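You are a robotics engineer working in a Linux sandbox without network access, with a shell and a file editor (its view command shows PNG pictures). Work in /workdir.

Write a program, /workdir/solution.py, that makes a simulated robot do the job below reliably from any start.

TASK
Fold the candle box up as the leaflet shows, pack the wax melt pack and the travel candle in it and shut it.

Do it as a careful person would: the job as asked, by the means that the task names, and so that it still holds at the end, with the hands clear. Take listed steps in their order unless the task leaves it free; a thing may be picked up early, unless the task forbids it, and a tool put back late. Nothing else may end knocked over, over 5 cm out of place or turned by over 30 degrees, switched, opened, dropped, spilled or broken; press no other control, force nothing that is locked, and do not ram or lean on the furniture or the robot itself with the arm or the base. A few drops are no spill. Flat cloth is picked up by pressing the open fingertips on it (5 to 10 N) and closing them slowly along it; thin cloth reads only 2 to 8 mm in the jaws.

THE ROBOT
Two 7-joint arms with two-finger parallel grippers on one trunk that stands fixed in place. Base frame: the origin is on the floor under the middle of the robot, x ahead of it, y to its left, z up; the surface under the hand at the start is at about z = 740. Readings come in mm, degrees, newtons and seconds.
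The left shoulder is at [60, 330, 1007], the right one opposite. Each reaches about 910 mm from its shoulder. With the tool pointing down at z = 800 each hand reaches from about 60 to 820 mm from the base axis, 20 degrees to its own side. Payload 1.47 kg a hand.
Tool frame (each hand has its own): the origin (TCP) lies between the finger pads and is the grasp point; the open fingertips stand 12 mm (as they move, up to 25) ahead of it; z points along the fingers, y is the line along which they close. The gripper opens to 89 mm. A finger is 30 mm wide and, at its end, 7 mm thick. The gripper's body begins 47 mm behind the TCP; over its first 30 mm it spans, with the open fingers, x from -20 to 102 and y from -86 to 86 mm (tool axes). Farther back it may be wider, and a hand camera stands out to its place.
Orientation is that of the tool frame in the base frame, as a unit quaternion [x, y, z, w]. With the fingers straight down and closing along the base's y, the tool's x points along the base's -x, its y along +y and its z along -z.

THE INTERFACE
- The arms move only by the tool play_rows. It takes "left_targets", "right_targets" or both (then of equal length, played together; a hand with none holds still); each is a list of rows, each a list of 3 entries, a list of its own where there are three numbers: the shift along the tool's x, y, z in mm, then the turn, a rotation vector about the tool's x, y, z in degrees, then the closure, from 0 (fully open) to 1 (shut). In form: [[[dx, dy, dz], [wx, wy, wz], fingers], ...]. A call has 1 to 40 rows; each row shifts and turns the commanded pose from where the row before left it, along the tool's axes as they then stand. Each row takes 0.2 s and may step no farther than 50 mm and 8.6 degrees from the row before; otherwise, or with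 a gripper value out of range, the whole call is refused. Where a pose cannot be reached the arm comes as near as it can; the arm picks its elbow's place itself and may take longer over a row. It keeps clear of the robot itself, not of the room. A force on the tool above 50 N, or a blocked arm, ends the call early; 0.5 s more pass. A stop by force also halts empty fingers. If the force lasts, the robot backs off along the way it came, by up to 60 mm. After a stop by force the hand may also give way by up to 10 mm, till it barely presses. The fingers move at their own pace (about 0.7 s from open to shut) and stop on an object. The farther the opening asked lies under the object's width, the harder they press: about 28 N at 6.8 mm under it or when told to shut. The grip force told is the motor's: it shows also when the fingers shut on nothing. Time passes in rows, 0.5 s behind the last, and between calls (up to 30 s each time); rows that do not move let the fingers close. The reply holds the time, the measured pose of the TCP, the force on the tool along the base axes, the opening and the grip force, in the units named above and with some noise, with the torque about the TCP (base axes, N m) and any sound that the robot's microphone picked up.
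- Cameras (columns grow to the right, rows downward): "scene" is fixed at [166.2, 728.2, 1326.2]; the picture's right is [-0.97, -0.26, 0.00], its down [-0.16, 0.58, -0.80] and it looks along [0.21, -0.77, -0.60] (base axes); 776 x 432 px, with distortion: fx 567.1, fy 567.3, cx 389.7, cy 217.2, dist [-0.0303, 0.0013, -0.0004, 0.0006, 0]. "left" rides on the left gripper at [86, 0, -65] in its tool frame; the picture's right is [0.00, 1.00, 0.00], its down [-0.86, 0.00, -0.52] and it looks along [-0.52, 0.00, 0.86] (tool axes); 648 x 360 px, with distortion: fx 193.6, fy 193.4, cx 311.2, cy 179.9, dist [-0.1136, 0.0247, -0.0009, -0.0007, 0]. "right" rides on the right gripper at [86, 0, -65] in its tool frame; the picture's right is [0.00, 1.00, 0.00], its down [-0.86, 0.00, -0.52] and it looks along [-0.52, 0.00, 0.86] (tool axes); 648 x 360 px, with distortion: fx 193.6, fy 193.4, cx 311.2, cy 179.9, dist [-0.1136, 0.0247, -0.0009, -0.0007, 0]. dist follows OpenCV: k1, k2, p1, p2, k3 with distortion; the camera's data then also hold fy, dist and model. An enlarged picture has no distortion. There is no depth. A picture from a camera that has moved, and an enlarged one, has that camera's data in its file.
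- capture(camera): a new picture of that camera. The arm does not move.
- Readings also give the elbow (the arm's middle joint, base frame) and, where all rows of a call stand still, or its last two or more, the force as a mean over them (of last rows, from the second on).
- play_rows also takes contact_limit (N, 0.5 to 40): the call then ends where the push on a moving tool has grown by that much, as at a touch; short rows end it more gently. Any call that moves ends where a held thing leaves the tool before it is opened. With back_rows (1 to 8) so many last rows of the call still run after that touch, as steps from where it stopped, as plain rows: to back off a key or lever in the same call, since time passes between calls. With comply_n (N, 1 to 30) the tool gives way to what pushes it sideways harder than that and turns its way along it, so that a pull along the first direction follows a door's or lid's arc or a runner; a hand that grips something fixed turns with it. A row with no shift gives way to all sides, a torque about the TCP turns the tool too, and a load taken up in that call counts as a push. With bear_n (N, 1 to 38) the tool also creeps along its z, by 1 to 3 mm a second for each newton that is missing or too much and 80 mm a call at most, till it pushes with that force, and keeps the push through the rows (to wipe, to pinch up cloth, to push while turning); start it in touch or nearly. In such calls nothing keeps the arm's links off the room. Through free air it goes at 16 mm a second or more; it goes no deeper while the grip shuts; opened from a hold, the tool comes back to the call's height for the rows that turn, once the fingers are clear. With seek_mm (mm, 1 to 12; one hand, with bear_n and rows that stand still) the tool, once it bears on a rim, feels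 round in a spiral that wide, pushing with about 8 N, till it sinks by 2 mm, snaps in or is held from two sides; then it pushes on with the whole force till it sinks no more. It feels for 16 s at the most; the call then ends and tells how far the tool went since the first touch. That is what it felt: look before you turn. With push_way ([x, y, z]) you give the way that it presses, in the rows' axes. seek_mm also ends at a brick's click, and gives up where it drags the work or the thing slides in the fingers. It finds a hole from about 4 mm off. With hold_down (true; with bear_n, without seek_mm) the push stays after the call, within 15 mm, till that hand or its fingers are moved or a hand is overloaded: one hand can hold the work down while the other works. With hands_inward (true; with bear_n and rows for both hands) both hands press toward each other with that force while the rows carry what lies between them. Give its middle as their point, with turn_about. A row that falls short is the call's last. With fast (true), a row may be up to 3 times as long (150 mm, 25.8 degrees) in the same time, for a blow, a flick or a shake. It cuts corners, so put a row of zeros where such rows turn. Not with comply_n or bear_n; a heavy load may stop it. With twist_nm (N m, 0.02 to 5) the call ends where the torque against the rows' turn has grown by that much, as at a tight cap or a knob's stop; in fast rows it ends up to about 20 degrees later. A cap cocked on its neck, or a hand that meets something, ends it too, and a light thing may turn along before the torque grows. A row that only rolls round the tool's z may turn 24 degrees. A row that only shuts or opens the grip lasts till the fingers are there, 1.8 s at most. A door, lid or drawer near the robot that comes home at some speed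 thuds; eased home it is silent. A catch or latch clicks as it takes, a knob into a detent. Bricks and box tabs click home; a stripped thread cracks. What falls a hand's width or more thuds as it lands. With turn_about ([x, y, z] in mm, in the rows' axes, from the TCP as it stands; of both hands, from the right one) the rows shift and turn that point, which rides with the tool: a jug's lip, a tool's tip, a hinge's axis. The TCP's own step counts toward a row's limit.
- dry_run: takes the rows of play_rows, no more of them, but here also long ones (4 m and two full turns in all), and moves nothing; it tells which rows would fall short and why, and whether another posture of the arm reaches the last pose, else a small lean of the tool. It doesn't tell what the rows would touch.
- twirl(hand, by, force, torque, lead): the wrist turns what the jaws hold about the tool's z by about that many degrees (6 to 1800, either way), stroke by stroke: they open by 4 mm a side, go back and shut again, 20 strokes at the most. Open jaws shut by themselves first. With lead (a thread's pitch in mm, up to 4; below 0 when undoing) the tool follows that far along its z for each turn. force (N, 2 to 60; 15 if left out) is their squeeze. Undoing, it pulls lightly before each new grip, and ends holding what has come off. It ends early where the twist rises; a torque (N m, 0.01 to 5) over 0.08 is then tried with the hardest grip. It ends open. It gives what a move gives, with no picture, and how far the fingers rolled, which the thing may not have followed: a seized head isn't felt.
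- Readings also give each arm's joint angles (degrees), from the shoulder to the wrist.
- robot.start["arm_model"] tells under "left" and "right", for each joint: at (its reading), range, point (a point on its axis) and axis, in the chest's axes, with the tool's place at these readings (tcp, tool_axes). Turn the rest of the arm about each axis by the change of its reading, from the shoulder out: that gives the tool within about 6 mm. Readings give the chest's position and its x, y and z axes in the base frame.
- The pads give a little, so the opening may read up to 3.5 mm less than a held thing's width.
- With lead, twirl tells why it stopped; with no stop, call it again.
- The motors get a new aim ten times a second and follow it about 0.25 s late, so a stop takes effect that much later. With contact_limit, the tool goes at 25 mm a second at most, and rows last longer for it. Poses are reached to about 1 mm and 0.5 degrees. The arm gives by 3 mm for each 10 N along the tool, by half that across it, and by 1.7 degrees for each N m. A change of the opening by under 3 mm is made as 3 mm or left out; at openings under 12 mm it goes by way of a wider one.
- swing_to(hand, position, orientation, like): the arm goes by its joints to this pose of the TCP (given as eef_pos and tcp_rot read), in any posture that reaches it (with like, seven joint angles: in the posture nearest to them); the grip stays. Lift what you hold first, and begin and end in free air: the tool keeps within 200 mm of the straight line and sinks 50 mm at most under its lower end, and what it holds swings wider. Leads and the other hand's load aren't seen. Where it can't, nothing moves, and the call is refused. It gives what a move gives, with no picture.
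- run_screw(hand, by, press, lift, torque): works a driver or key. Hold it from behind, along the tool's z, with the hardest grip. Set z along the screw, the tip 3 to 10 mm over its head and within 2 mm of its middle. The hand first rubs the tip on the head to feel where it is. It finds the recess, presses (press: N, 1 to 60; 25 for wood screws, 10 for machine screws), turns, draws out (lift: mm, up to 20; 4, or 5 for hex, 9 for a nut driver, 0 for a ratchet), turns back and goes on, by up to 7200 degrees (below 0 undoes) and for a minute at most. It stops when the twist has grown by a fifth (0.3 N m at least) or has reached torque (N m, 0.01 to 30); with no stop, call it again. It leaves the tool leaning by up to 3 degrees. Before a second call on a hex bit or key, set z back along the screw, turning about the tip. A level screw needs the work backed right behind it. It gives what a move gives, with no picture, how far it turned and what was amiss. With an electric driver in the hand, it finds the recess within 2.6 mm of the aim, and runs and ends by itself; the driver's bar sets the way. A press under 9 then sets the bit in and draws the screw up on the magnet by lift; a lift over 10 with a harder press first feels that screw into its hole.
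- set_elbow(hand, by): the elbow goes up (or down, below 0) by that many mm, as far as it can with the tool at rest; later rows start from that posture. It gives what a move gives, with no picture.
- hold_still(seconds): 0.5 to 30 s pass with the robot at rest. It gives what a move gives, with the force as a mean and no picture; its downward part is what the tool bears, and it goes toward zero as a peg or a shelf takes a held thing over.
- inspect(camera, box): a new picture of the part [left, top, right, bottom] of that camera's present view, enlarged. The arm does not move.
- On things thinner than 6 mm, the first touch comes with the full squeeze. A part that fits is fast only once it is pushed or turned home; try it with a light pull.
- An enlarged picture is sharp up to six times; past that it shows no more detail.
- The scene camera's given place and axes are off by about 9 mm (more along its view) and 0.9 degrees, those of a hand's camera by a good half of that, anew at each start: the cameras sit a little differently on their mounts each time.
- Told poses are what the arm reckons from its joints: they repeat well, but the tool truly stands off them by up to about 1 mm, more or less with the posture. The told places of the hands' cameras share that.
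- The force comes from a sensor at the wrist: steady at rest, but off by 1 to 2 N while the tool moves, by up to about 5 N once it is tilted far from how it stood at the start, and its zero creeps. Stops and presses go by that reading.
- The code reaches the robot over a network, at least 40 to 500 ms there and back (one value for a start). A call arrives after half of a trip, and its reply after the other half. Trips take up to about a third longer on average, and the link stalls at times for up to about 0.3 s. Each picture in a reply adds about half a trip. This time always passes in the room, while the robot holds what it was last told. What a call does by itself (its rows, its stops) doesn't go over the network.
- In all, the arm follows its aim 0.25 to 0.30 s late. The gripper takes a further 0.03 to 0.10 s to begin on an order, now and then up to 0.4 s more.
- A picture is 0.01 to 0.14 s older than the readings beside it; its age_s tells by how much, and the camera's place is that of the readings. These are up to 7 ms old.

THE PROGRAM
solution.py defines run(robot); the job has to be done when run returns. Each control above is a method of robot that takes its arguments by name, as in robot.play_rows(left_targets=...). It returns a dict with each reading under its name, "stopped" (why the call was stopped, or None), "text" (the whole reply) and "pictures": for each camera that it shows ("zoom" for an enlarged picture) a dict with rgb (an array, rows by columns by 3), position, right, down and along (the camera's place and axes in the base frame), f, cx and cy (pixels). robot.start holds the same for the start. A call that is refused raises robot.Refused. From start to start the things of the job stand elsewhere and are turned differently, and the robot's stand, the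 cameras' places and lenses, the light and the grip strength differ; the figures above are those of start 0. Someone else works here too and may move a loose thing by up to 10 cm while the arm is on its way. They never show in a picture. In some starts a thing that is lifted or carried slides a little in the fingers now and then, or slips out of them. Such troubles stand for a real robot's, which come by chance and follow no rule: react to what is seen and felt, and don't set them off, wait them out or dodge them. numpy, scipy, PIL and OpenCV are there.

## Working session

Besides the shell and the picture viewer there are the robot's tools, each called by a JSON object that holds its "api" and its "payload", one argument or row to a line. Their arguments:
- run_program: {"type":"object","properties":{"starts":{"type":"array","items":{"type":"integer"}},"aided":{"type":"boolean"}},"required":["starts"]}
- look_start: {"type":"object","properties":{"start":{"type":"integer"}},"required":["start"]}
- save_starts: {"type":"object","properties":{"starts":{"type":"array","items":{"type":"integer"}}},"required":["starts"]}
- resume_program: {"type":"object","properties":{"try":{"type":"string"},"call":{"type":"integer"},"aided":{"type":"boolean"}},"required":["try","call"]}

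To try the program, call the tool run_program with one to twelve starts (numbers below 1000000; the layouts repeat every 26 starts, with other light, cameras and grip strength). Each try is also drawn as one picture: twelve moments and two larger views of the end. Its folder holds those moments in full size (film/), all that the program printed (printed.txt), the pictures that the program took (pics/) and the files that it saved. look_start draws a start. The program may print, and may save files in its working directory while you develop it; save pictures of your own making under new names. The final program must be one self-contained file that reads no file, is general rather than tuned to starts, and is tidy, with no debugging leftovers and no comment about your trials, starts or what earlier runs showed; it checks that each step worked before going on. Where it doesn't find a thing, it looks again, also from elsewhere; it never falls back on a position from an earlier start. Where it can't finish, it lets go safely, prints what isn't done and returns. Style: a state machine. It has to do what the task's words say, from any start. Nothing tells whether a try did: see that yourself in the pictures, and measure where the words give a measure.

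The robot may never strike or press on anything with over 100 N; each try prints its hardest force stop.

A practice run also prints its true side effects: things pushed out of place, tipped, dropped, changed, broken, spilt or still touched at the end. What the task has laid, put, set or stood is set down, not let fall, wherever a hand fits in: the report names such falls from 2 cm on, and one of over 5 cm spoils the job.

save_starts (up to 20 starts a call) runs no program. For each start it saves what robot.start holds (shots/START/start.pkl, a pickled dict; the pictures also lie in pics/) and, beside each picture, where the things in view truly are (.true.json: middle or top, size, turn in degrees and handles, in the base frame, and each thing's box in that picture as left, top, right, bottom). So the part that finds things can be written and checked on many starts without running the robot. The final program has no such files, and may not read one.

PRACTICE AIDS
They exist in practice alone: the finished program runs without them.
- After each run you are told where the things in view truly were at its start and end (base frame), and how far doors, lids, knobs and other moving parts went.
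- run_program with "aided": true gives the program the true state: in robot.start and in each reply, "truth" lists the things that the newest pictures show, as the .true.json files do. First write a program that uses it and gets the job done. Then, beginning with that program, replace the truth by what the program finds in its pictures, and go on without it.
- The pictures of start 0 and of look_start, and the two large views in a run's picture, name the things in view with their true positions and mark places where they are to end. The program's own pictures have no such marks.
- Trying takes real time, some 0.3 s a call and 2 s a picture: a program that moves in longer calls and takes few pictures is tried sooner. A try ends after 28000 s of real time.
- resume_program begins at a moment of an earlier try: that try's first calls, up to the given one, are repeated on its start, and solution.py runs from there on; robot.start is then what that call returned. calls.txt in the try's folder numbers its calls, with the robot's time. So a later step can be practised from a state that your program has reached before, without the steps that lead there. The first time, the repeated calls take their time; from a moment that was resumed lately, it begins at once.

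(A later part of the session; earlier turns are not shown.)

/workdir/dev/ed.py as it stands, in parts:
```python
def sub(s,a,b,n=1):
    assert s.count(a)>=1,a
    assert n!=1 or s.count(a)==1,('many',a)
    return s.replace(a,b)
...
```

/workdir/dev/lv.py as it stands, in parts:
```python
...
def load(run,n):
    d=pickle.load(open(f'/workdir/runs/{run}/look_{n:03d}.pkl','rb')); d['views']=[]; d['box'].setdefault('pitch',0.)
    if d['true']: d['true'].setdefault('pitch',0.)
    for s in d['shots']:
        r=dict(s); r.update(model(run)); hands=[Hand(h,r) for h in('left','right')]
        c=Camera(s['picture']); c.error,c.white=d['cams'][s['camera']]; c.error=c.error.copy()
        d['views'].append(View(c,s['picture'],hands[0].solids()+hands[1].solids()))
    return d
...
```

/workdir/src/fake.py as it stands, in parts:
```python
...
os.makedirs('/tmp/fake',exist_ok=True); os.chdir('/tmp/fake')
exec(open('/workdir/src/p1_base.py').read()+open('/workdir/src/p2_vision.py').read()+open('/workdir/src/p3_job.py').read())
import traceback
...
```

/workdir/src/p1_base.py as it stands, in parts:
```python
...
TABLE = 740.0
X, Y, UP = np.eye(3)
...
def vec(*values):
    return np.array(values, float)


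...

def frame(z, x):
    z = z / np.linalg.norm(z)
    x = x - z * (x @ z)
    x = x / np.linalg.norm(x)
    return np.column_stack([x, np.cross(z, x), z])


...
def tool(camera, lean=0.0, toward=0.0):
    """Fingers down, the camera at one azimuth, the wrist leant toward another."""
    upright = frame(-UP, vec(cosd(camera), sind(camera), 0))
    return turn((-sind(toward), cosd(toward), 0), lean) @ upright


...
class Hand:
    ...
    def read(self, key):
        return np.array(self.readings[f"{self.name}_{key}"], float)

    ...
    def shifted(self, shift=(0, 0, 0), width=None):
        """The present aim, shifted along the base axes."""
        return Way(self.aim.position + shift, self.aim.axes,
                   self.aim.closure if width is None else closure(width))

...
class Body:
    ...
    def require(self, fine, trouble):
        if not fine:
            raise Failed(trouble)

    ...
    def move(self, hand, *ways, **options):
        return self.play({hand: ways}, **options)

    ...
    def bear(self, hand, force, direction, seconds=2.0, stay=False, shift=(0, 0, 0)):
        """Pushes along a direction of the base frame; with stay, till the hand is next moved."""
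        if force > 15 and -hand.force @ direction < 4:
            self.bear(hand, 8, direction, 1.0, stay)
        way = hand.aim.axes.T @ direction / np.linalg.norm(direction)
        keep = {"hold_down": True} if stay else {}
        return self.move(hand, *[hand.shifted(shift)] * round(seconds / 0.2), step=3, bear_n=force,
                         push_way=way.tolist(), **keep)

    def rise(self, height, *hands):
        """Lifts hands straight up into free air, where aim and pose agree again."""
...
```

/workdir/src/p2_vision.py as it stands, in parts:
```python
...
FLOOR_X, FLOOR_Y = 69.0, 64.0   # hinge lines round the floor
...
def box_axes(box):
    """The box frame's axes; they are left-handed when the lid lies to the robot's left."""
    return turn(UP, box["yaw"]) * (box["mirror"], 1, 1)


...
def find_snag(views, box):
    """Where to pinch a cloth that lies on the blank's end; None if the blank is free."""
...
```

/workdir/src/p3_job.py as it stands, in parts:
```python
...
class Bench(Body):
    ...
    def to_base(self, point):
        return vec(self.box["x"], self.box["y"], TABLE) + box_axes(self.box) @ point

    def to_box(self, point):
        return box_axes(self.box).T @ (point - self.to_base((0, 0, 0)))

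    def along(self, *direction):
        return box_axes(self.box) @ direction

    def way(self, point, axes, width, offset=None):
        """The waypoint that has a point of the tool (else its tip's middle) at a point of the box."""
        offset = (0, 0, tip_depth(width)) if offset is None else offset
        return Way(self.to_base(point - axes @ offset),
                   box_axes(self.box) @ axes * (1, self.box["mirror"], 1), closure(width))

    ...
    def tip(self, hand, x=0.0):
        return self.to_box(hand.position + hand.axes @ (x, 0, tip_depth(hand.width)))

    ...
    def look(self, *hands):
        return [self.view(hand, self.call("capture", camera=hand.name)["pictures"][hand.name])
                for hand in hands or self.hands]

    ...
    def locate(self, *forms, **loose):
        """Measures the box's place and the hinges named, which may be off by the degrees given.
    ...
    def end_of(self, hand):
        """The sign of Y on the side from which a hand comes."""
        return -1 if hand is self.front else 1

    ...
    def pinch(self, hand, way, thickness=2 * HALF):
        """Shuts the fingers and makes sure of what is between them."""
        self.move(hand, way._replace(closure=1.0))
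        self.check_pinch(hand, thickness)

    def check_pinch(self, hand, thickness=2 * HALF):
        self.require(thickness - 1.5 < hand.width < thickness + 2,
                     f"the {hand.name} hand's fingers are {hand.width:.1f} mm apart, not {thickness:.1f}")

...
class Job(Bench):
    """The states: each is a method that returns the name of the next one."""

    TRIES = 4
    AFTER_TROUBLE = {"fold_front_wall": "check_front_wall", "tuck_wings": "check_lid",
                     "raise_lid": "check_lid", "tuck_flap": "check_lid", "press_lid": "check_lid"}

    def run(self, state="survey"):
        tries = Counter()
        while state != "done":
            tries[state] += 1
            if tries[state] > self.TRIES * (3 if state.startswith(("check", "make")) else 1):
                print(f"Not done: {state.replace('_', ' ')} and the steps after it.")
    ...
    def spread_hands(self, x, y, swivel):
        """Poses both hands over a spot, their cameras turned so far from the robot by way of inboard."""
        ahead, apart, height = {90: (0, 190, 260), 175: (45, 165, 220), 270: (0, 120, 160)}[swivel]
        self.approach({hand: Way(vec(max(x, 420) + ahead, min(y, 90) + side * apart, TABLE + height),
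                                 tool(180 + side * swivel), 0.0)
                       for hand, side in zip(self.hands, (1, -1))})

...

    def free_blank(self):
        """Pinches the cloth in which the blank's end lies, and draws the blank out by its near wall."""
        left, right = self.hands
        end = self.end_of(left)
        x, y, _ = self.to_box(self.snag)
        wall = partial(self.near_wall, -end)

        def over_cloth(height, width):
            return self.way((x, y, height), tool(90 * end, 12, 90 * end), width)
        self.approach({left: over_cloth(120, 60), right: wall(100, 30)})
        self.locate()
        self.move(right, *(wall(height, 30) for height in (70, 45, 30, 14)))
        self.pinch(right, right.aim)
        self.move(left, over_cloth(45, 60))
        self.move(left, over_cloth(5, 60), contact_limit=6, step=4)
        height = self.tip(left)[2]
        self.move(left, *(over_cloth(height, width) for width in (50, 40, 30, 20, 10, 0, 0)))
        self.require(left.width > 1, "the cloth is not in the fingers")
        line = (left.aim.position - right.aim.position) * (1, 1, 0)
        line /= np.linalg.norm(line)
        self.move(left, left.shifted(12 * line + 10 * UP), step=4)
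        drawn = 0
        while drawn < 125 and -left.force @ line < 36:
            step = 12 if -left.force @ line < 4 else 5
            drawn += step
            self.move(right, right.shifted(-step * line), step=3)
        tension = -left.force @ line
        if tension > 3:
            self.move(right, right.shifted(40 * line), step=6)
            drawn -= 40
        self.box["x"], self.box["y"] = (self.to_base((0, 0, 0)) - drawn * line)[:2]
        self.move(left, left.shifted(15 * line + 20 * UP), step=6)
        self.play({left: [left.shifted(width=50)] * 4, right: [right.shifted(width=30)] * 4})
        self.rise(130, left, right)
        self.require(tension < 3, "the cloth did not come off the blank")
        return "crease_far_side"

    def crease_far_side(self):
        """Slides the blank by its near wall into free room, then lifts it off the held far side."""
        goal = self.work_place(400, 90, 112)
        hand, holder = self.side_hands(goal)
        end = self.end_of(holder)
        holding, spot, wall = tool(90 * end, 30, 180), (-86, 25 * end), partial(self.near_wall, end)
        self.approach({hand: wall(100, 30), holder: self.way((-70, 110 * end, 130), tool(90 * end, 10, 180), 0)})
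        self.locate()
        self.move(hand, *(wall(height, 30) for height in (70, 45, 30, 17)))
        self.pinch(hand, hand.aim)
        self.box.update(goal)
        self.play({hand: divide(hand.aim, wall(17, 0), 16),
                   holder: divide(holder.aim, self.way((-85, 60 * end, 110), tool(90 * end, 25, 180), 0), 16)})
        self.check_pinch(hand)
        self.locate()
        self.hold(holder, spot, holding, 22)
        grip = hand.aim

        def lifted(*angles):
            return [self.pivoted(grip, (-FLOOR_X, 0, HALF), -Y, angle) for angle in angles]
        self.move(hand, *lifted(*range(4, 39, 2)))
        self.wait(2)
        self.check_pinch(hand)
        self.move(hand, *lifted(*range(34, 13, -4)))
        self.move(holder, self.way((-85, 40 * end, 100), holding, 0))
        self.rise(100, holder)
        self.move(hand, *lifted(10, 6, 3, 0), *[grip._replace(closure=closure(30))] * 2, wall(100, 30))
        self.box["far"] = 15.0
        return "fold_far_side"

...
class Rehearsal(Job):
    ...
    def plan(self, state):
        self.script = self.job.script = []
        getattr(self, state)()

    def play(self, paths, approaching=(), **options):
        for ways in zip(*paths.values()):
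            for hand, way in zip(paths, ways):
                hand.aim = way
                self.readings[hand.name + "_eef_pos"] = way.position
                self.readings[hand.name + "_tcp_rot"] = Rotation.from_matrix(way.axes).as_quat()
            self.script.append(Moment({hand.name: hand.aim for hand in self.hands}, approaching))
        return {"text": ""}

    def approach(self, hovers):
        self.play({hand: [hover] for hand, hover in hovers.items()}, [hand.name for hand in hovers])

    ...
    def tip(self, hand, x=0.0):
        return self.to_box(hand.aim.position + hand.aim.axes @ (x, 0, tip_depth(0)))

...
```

```bash
cd /workdir && sed -n '/^def cloth_plan/,/^def work_area/p' src/p2_vision.py; sed -n '/^class Camera/,/^def climb/p' src/p2_vision.py; python - <<'E'
import sys; sys.path.insert(0,'dev')
from lv import *
for run,n in (('28',9),('29',9),('30',9),('31',9),('41',9),('41',10),('51',10),('28',10),('30',10)):
    run='065_start'+run; d=load(run,n); st=pickle.load(open(sorted(glob.glob(f'runs/{run}/state_*.pkl'))[1],'rb'))
    b=d['true']; tb=lambda p: None if p is None else (box_axes(b).T@(p-vec(b['x'],b['y'],TABLE)))[:2]
    print(run,n,d['state'],tb(st['snag']),'both',tb(find_snag(d['views'],b)),'left',tb(find_snag(d['views'][:1],b)))
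E
```

```text
def cloth_plan(views):
    """The cells of the plan that most views show under cloth."""
    votes = sum(view.sample(view.cloth & view.seen, PLAN) for view in views)
    voters = sum(view.sample(view.seen & (view.light > -1.3), PLAN) for view in views)
    return votes > 0.6 * voters + 0.1


def work_area(views, box):
class Camera:
    """A hand camera: its lens, the table's colour in it and how it truly sits on its mount."""

    def __init__(self, picture):
        self.focal, self.centre = picture["f"], (vec(*CANVAS) - 1) / 2
        lens = np.array([[picture["f"], 0, picture["cx"]],
                         [0, picture.get("fy", picture["f"]), picture["cy"]], [0, 0, 1]])
        ideal = np.array([[self.focal, 0, self.centre[0]], [0, self.focal, self.centre[1]], [0, 0, 1]])
        self.maps = cv2.initUndistortRectifyMap(lens, np.array(picture.get("dist", np.zeros(5))), None,
                                                ideal, CANVAS, cv2.CV_32FC1)
        self.error = np.zeros(6)
        self.white = None


class View:
    """A picture without distortion, its colours told apart relative to the table's."""

    def __init__(self, camera, picture, solids):
        self.camera = camera
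        self.position = np.array(picture["position"], float)
        self.axes = np.array([picture[key] for key in ("right", "down", "along")], float)
        raw = np.asarray(picture["rgb"], np.float32)
        rgb = cv2.remap(cv2.GaussianBlur(raw, (0, 0), 0.7), *camera.maps, cv2.INTER_LINEAR)
        inside = cv2.remap(np.ones(raw.shape[:2], np.float32), *camera.maps, cv2.INTER_LINEAR) > 0.99
        in_front = [solid for solid in solids if self.local(solid)[:, 2].min() > 10]
        self.seen = inside & (self.draw(in_front) == 0)
        if camera.white is None:
            table = self.sample(rgb * self.seen[..., None], PLAN[55:115, 75:225]).reshape(-1, 3)
            pale = table.min(axis=1)
            camera.white = np.median(table[pale >= np.percentile(pale[pale > 0], 60)], axis=0) + 2
        self.rgb = (rgb + 2) / camera.white
        red, self.light, blue = np.log(self.rgb).transpose(2, 0, 1)
        ruddy, warm = red - self.light, self.light - blue
        brown = ruddy > 0.07 - 0.028 * self.light
        self.card = self.seen & brown & (warm < 0.55) & (ruddy < 0.32) & (self.light > -1.9)
        self.bare = self.seen & ~brown & (self.light > -1.3)
        self.cloth = (warm > 0.5) | (ruddy < -0.13)
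        green = cv2.GaussianBlur(warm / 2 - ruddy, (0, 0), 1.0)
        off_cloth = cv2.blur(np.float32(self.cloth), (11, 11)) < 0.25
        self.colours = {"mint": (green > 0.035) & off_cloth & (self.light > -1.3),
                        "copper": (ruddy > np.maximum(0.11, 0.85 * warm + 0.02)) & (warm > 0.04) & (self.light > -1.8)}

    def local(self, points):
        local = (points - self.position) @ self.axes.T
        error = self.camera.error
        return local @ cv2.Rodrigues(np.radians(error[3:]))[0].T + error[:3]

    def project(self, points):
        local = self.local(points)
        return local[..., :2] / np.maximum(local[..., 2:], 10) * self.camera.focal + self.camera.centre

    def sample(self, image, points):
        return self.lookup(image, self.project(points))

    @staticmethod
    def lookup(image, pixels):
        return cv2.remap(image.astype(np.float32, copy=False), pixels.astype(np.float32), None,
                         cv2.INTER_LINEAR)

    def draw(self, solids):
        """The mask that convex solids cover."""
        mask = np.zeros(CANVAS[::-1], np.uint8)
        for solid in solids:
            corners = np.round(np.clip(self.project(solid), -4000, 4000) * 8).astype(np.int32)
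            cv2.fillConvexPoly(mask, cv2.convexHull(corners), 1, shift=3)
        return mask

    def outline(self, solids):
        """Points on the solids' common silhouette: two corners, the share between, the normal.

        The normal is the unit of later measures: a pixel long, or a millimetre where that is more.
        """
        rows, first = [], 0
        for solid in solids:
            pixels, depths = self.project(solid), self.local(solid)[:, 2]
            if depths.min() > 15:
                hull = cv2.convexHull(pixels.astype(np.float32), returnPoints=False).ravel()
                for a, b in zip(hull, np.roll(hull, -1)):
                    edge = pixels[b] - pixels[a]
                    length = np.linalg.norm(edge)
                    count = int(min(length, np.linalg.norm(solid[b] - solid[a])) / 3)
                    for share in (np.arange(count) + 0.5) / max(count, 1):
                        unit = max(1, self.camera.focal * ((1 - share) / depths[a] + share / depths[b]))
                        rows.append((first + a, first + b, share, *(unit / length * vec(edge[1], -edge[0]))))
            first += len(solid)
        rows = np.array(rows).reshape(-1, 5)
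        if len(rows):
            beyond = self.trace(np.vstack(solids), rows) + 2 * rows[:, 3:]
            rows = rows[self.lookup(self.draw(solids), beyond[None])[0] < 0.2]
        return rows

    def trace(self, corners, rows):
        pixels = self.project(corners)
        a, b = pixels[rows[:, 0].astype(int)], pixels[rows[:, 1].astype(int)]
        return a + rows[:, 2:3] * (b - a)

    def edges(self, pixels, normals, span):
        """How far along each normal the card ends (nan if it doesn't), and where that can be told."""
        reach = np.arange(-span, span + 0.1, 0.5)
        lines = pixels[:, None] + reach[:, None] * normals[:, None]
        card, bare = self.lookup(self.card, lines), self.lookup(self.bare, lines)
        drop = cv2.blur(card[:, :-1] * bare[:, 1:], (3, 1))
        middle = reach[np.argmax(drop * (1 - 0.01 * np.abs(reach[1:])), axis=1)] + 0.25
        close = pixels[:, None] + (middle[:, None] + np.arange(-3, 3.1, 0.5))[..., None] * normals[:, None]
        tint = self.lookup(self.rgb[..., 0] - self.rgb[..., 1], close)
        inner, outer = tint[:, :2].mean(axis=1), tint[:, -2:].mean(axis=1)
        share = np.clip((tint - outer[:, None]) / np.maximum(inner - outer, 1e-3)[:, None], 0, 1)
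        offset = middle - 3.25 + 0.5 * share.sum(axis=1)
        clean = ((drop.max(axis=1) > 0.1) & (inner - outer > 0.012)
                 & (self.lookup(self.bare, close[:, -3:]).min(axis=1) > 0.5))
        telling = (card + bare)[:, np.abs(reach) <= 3].min(axis=1) > 0.5
        return np.where(clean, offset, np.nan), telling


def climb(score, guess, steps, rounds):
065_start28 9 free_blank [-40.  215.9] both [-21.5 219.1] left [-28.9 184.6]
065_start29 9 free_blank [   7.8 -146.3] both [   3.5 -142.6] left [ -11.8 -139.9]
065_start30 9 free_blank [ 46.2 236.2] both [ 43.6 248.7] left [ 36.7 233.5]
065_start31 9 free_blank [ -59.7 -154. ] both [ -57.3 -165. ] left [ -78.6 -146. ]
065_start41 9 free_blank [  54.5 -143.1] both [  47.5 -150.8] left [  53.5 -136. ]
065_start41 10 free_blank [  41.4 -199.6] both None left None
065_start51 10 free_blank [-76.6 205.1] both [-14.4 218. ] left [-25.9 206.8]
065_start28 10 free_blank [-73.4 247.9] both [-67.3 233.9] left [-67.1 206.7]
065_start30 10 free_blank [ 40.  233.5] both [ 51.  264.1] left [ 31.4 251. ]
```

```bash
cd /workdir && cat dev/ed.py && python - <<'E'
exec(open('/workdir/dev/ed.py').read())
s=open('src/p3_job.py').read()
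a=s.index('    def free_blank(self):'); b=s.index('    def crease_far_side(self):')
s=s[:a]+'''    def free_blank(self):
        """Pinches the cloth in which the blank's end is caught, and draws the blank out of it.

        A fold of the blank may hold the cloth back; the cloth is then led off it sideways.
        """
        left, right = self.hands
        end = self.end_of(left)
        wall, caught = partial(self.near_wall, -end), self.to_box(self.snag)

        def over_cloth(height, width):
            return self.way(caught + height * UP, tool(90 * end, 12, 90 * end), width)

        def slide_blank(shift, **options):
            before = right.position
            reply = self.move(right, right.shifted(shift), **options)
            self.box["x"], self.box["y"] = (self.to_base((0, 0, 0)) + right.position - before)[:2]
            return reply["stopped"]
        self.approach({left: over_cloth(120, 60), right: wall(100, 30)})
        self.locate()
        caught = self.to_box(self.snag)
        self.move(left, over_cloth(45, 60))
        self.move(left, over_cloth(5, 60), contact_limit=6, step=4)
        height = self.tip(left)[2]
        self.move(left, *(over_cloth(height - sink, width) for sink, width in enumerate(np.linspace(48, 0, 4))))
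        self.move(left, over_cloth(height + 10, 0), step=2)
        self.require(left.width > 1, "the cloth is not in the fingers")
        for behind in (75, 35, 110, None):
            self.locate()
            self.move(right, *(wall(z, 30) for z in (100, 70, 45, 30, 14)))
            self.pinch(right, right.aim)
            line = self.along(*unit(caught - (FLOOR_X, 0, 0)))
            held = slide_blank(self.snag - 115 * line - self.to_base(caught), contact_limit=11, step=5)
            self.check_pinch(right)
            if not held or behind is None:
                break
            spot = vec(-54 * np.sign(caught[0]), caught[1] - end * behind, 0)
            sideways, slack = self.along(*unit(caught - spot)), self.snag - self.to_base(caught)
            slide_blank(slack - 0.8 * np.linalg.norm(slack) * sideways, step=10)
            self.move(right, *[wall(14, 30)] * 2, wall(100, 30))
            self.move(right, *(self.way(spot + z * UP, tool(-90 * end, 15, -90 * end), 0) for z in (100, 40, 14, 9)))
            self.bear(right, 22, -UP, stay=True)
            pinching = left.aim
            self.move(left, left.shifted(80 * sideways), contact_limit=15, step=5)
            self.move(left, pinching, step=15)
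            self.rise(100, right)
        self.play({left: [left.shifted(width=50)] * 2, right: [right.shifted(width=30)] * 2})
        self.rise(130, left, right)
        self.require(not held, "the cloth did not come off the blank")
        return "crease_far_side"

    def check_snag(self):
        """Looks anew where a cloth lies on the blank."""
        views = []
        for swivel in (175, 270):
            self.spread_hands(self.box["x"], self.box["y"], swivel)
            views += self.look()
        self.locate(near=8)
        self.snag = find_snag(views, self.box)
        return "crease_far_side" if self.snag is None else "free_blank"

'''+s[b:]
s=s.replace('''    AFTER_TROUBLE = {"fold_front_wall": "check_front_wall", "tuck_wings": "check_lid",''','''    AFTER_TROUBLE = {"free_blank": "check_snag", "fold_front_wall": "check_front_wall", "tuck_wings": "check_lid",''')
s=s.replace('''        return {"text": ""}''','''        return {"text": "", "stopped": "contact_limit" in options}''')
s=s.replace('''        self.script = self.job.script = []
        getattr(self, state)()''','''        self.script = self.job.script = []
        getattr(self, state)()''')
open('src/p3_job.py','w').write(s)
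s=open('src/p1_base.py').read()
s=sub(s,'''def frame(z, x):
    z = z / np.linalg.norm(z)
    x = x - z * (x @ z)
    x = x / np.linalg.norm(x)
''','''def unit(vector):
    return vector / np.linalg.norm(vector)


def frame(z, x):
    z = unit(z)
    x = unit(x - z * (x @ z))
''')
s=sub(s,"way = hand.aim.axes.T @ direction / np.linalg.norm(direction)","way = hand.aim.axes.T @ unit(direction)")
open('src/p1_base.py','w').write(s)
s=open('src/p2_vision.py').read()
s=s.replace("unit = max(1, self.camera","size = max(1, self.camera").replace("*(unit / length *","*(size / length *")
open('src/p2_vision.py','w').write(s)
E
grep -n "unit" src/p2_vision.py; awk '/== tuck_flap/{c=1} c' runs/065_start35/log.txt | grep -E "loc|==|FAILED|LID=" | cut -c1-170 | tail -22
```

```text
def sub(s,a,b,n=1):
    assert s.count(a)>=1,a
    assert n!=1 or s.count(a)==1,('many',a)
    return s.replace(a,b)
def cut(s,a,b,new):
    i=s.index(a); j=s.index(b,i); return s[:i]+new+s[j:]
190:        The normal is the unit of later measures: a pixel long, or a millimetre where that is more.
== tuck_flap #296 t583 real1343 
 loc42 0.97 [-0.6 0 -0.5] 
#306 t604 L1704 F F[-1.5 12 -6.7]@[-2 -72 65] K[-1 -12.5 -1 ]@[1 70 28] FL=106 BW=88 LID=71 box[-1 -9 0 0 0] 
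#307 t607 L1706 F F[0.8 13.6 -4.8]@[-2 -75 45] K[-1.2 -12.5 -1.1]@[0 73 28] FL=97 BW=86 LID=84 box[-2 -8 0 0 0] 
== check_lid #309 t611 real1418 
 loc43 0.98 [-1.1 0.4 -0.2] back 84/86 lid 85/84 flap 66/90 near wing 86/86 flap 66/90
== press_lid #313 t616 real1428 
#316 t624 L1720 F F[-1.1 0.2 -4.7]@[-1 -34 42] FL=86 LID=93 BW=87 
== check_lid #319 t636 real1470 
 loc44 0.99 [-1.3 0.5 -0.1] back 86/87 lid 90/94 flap 89/86 near wing 86/87 flap 89/86
== press_lid #323 t640 real1479 
== check_lid #329 t659 real1517 
 loc45 0.99 [-1.2 0.5 -0 ] back 86/87 lid 90/94 flap 89/86 near wing 86/87 flap 89/86
```

```bash
cd /workdir; ls; ls src dev; wc -l src/*.py
```

```text
__pycache__
dev
pics
runs
shots
solution.py
src
start0
dev:
__pycache__
allfake.sh
brief.sh
cam.py
clear.py
configs.pkl
core.py
ed.py
ev.py
exp_peel.py
items.py
last.sh
lib.py
lid.py
lv.py
part.sh
probe_fit.py
probe_fit2.py
probes.pkl
rep.py
replay.py
sheet.py
shut.py
startkeys.json
top.py
trueposes.pkl
v.py

src:
build.sh
dev_tail.py
fake.py
p1_base.py
p2_vision.py
p3_job.py
   147 src/dev_tail.py
    88 src/fake.py
   475 src/p1_base.py
   402 src/p2_vision.py
   915 src/p3_job.py
  2027 total
```

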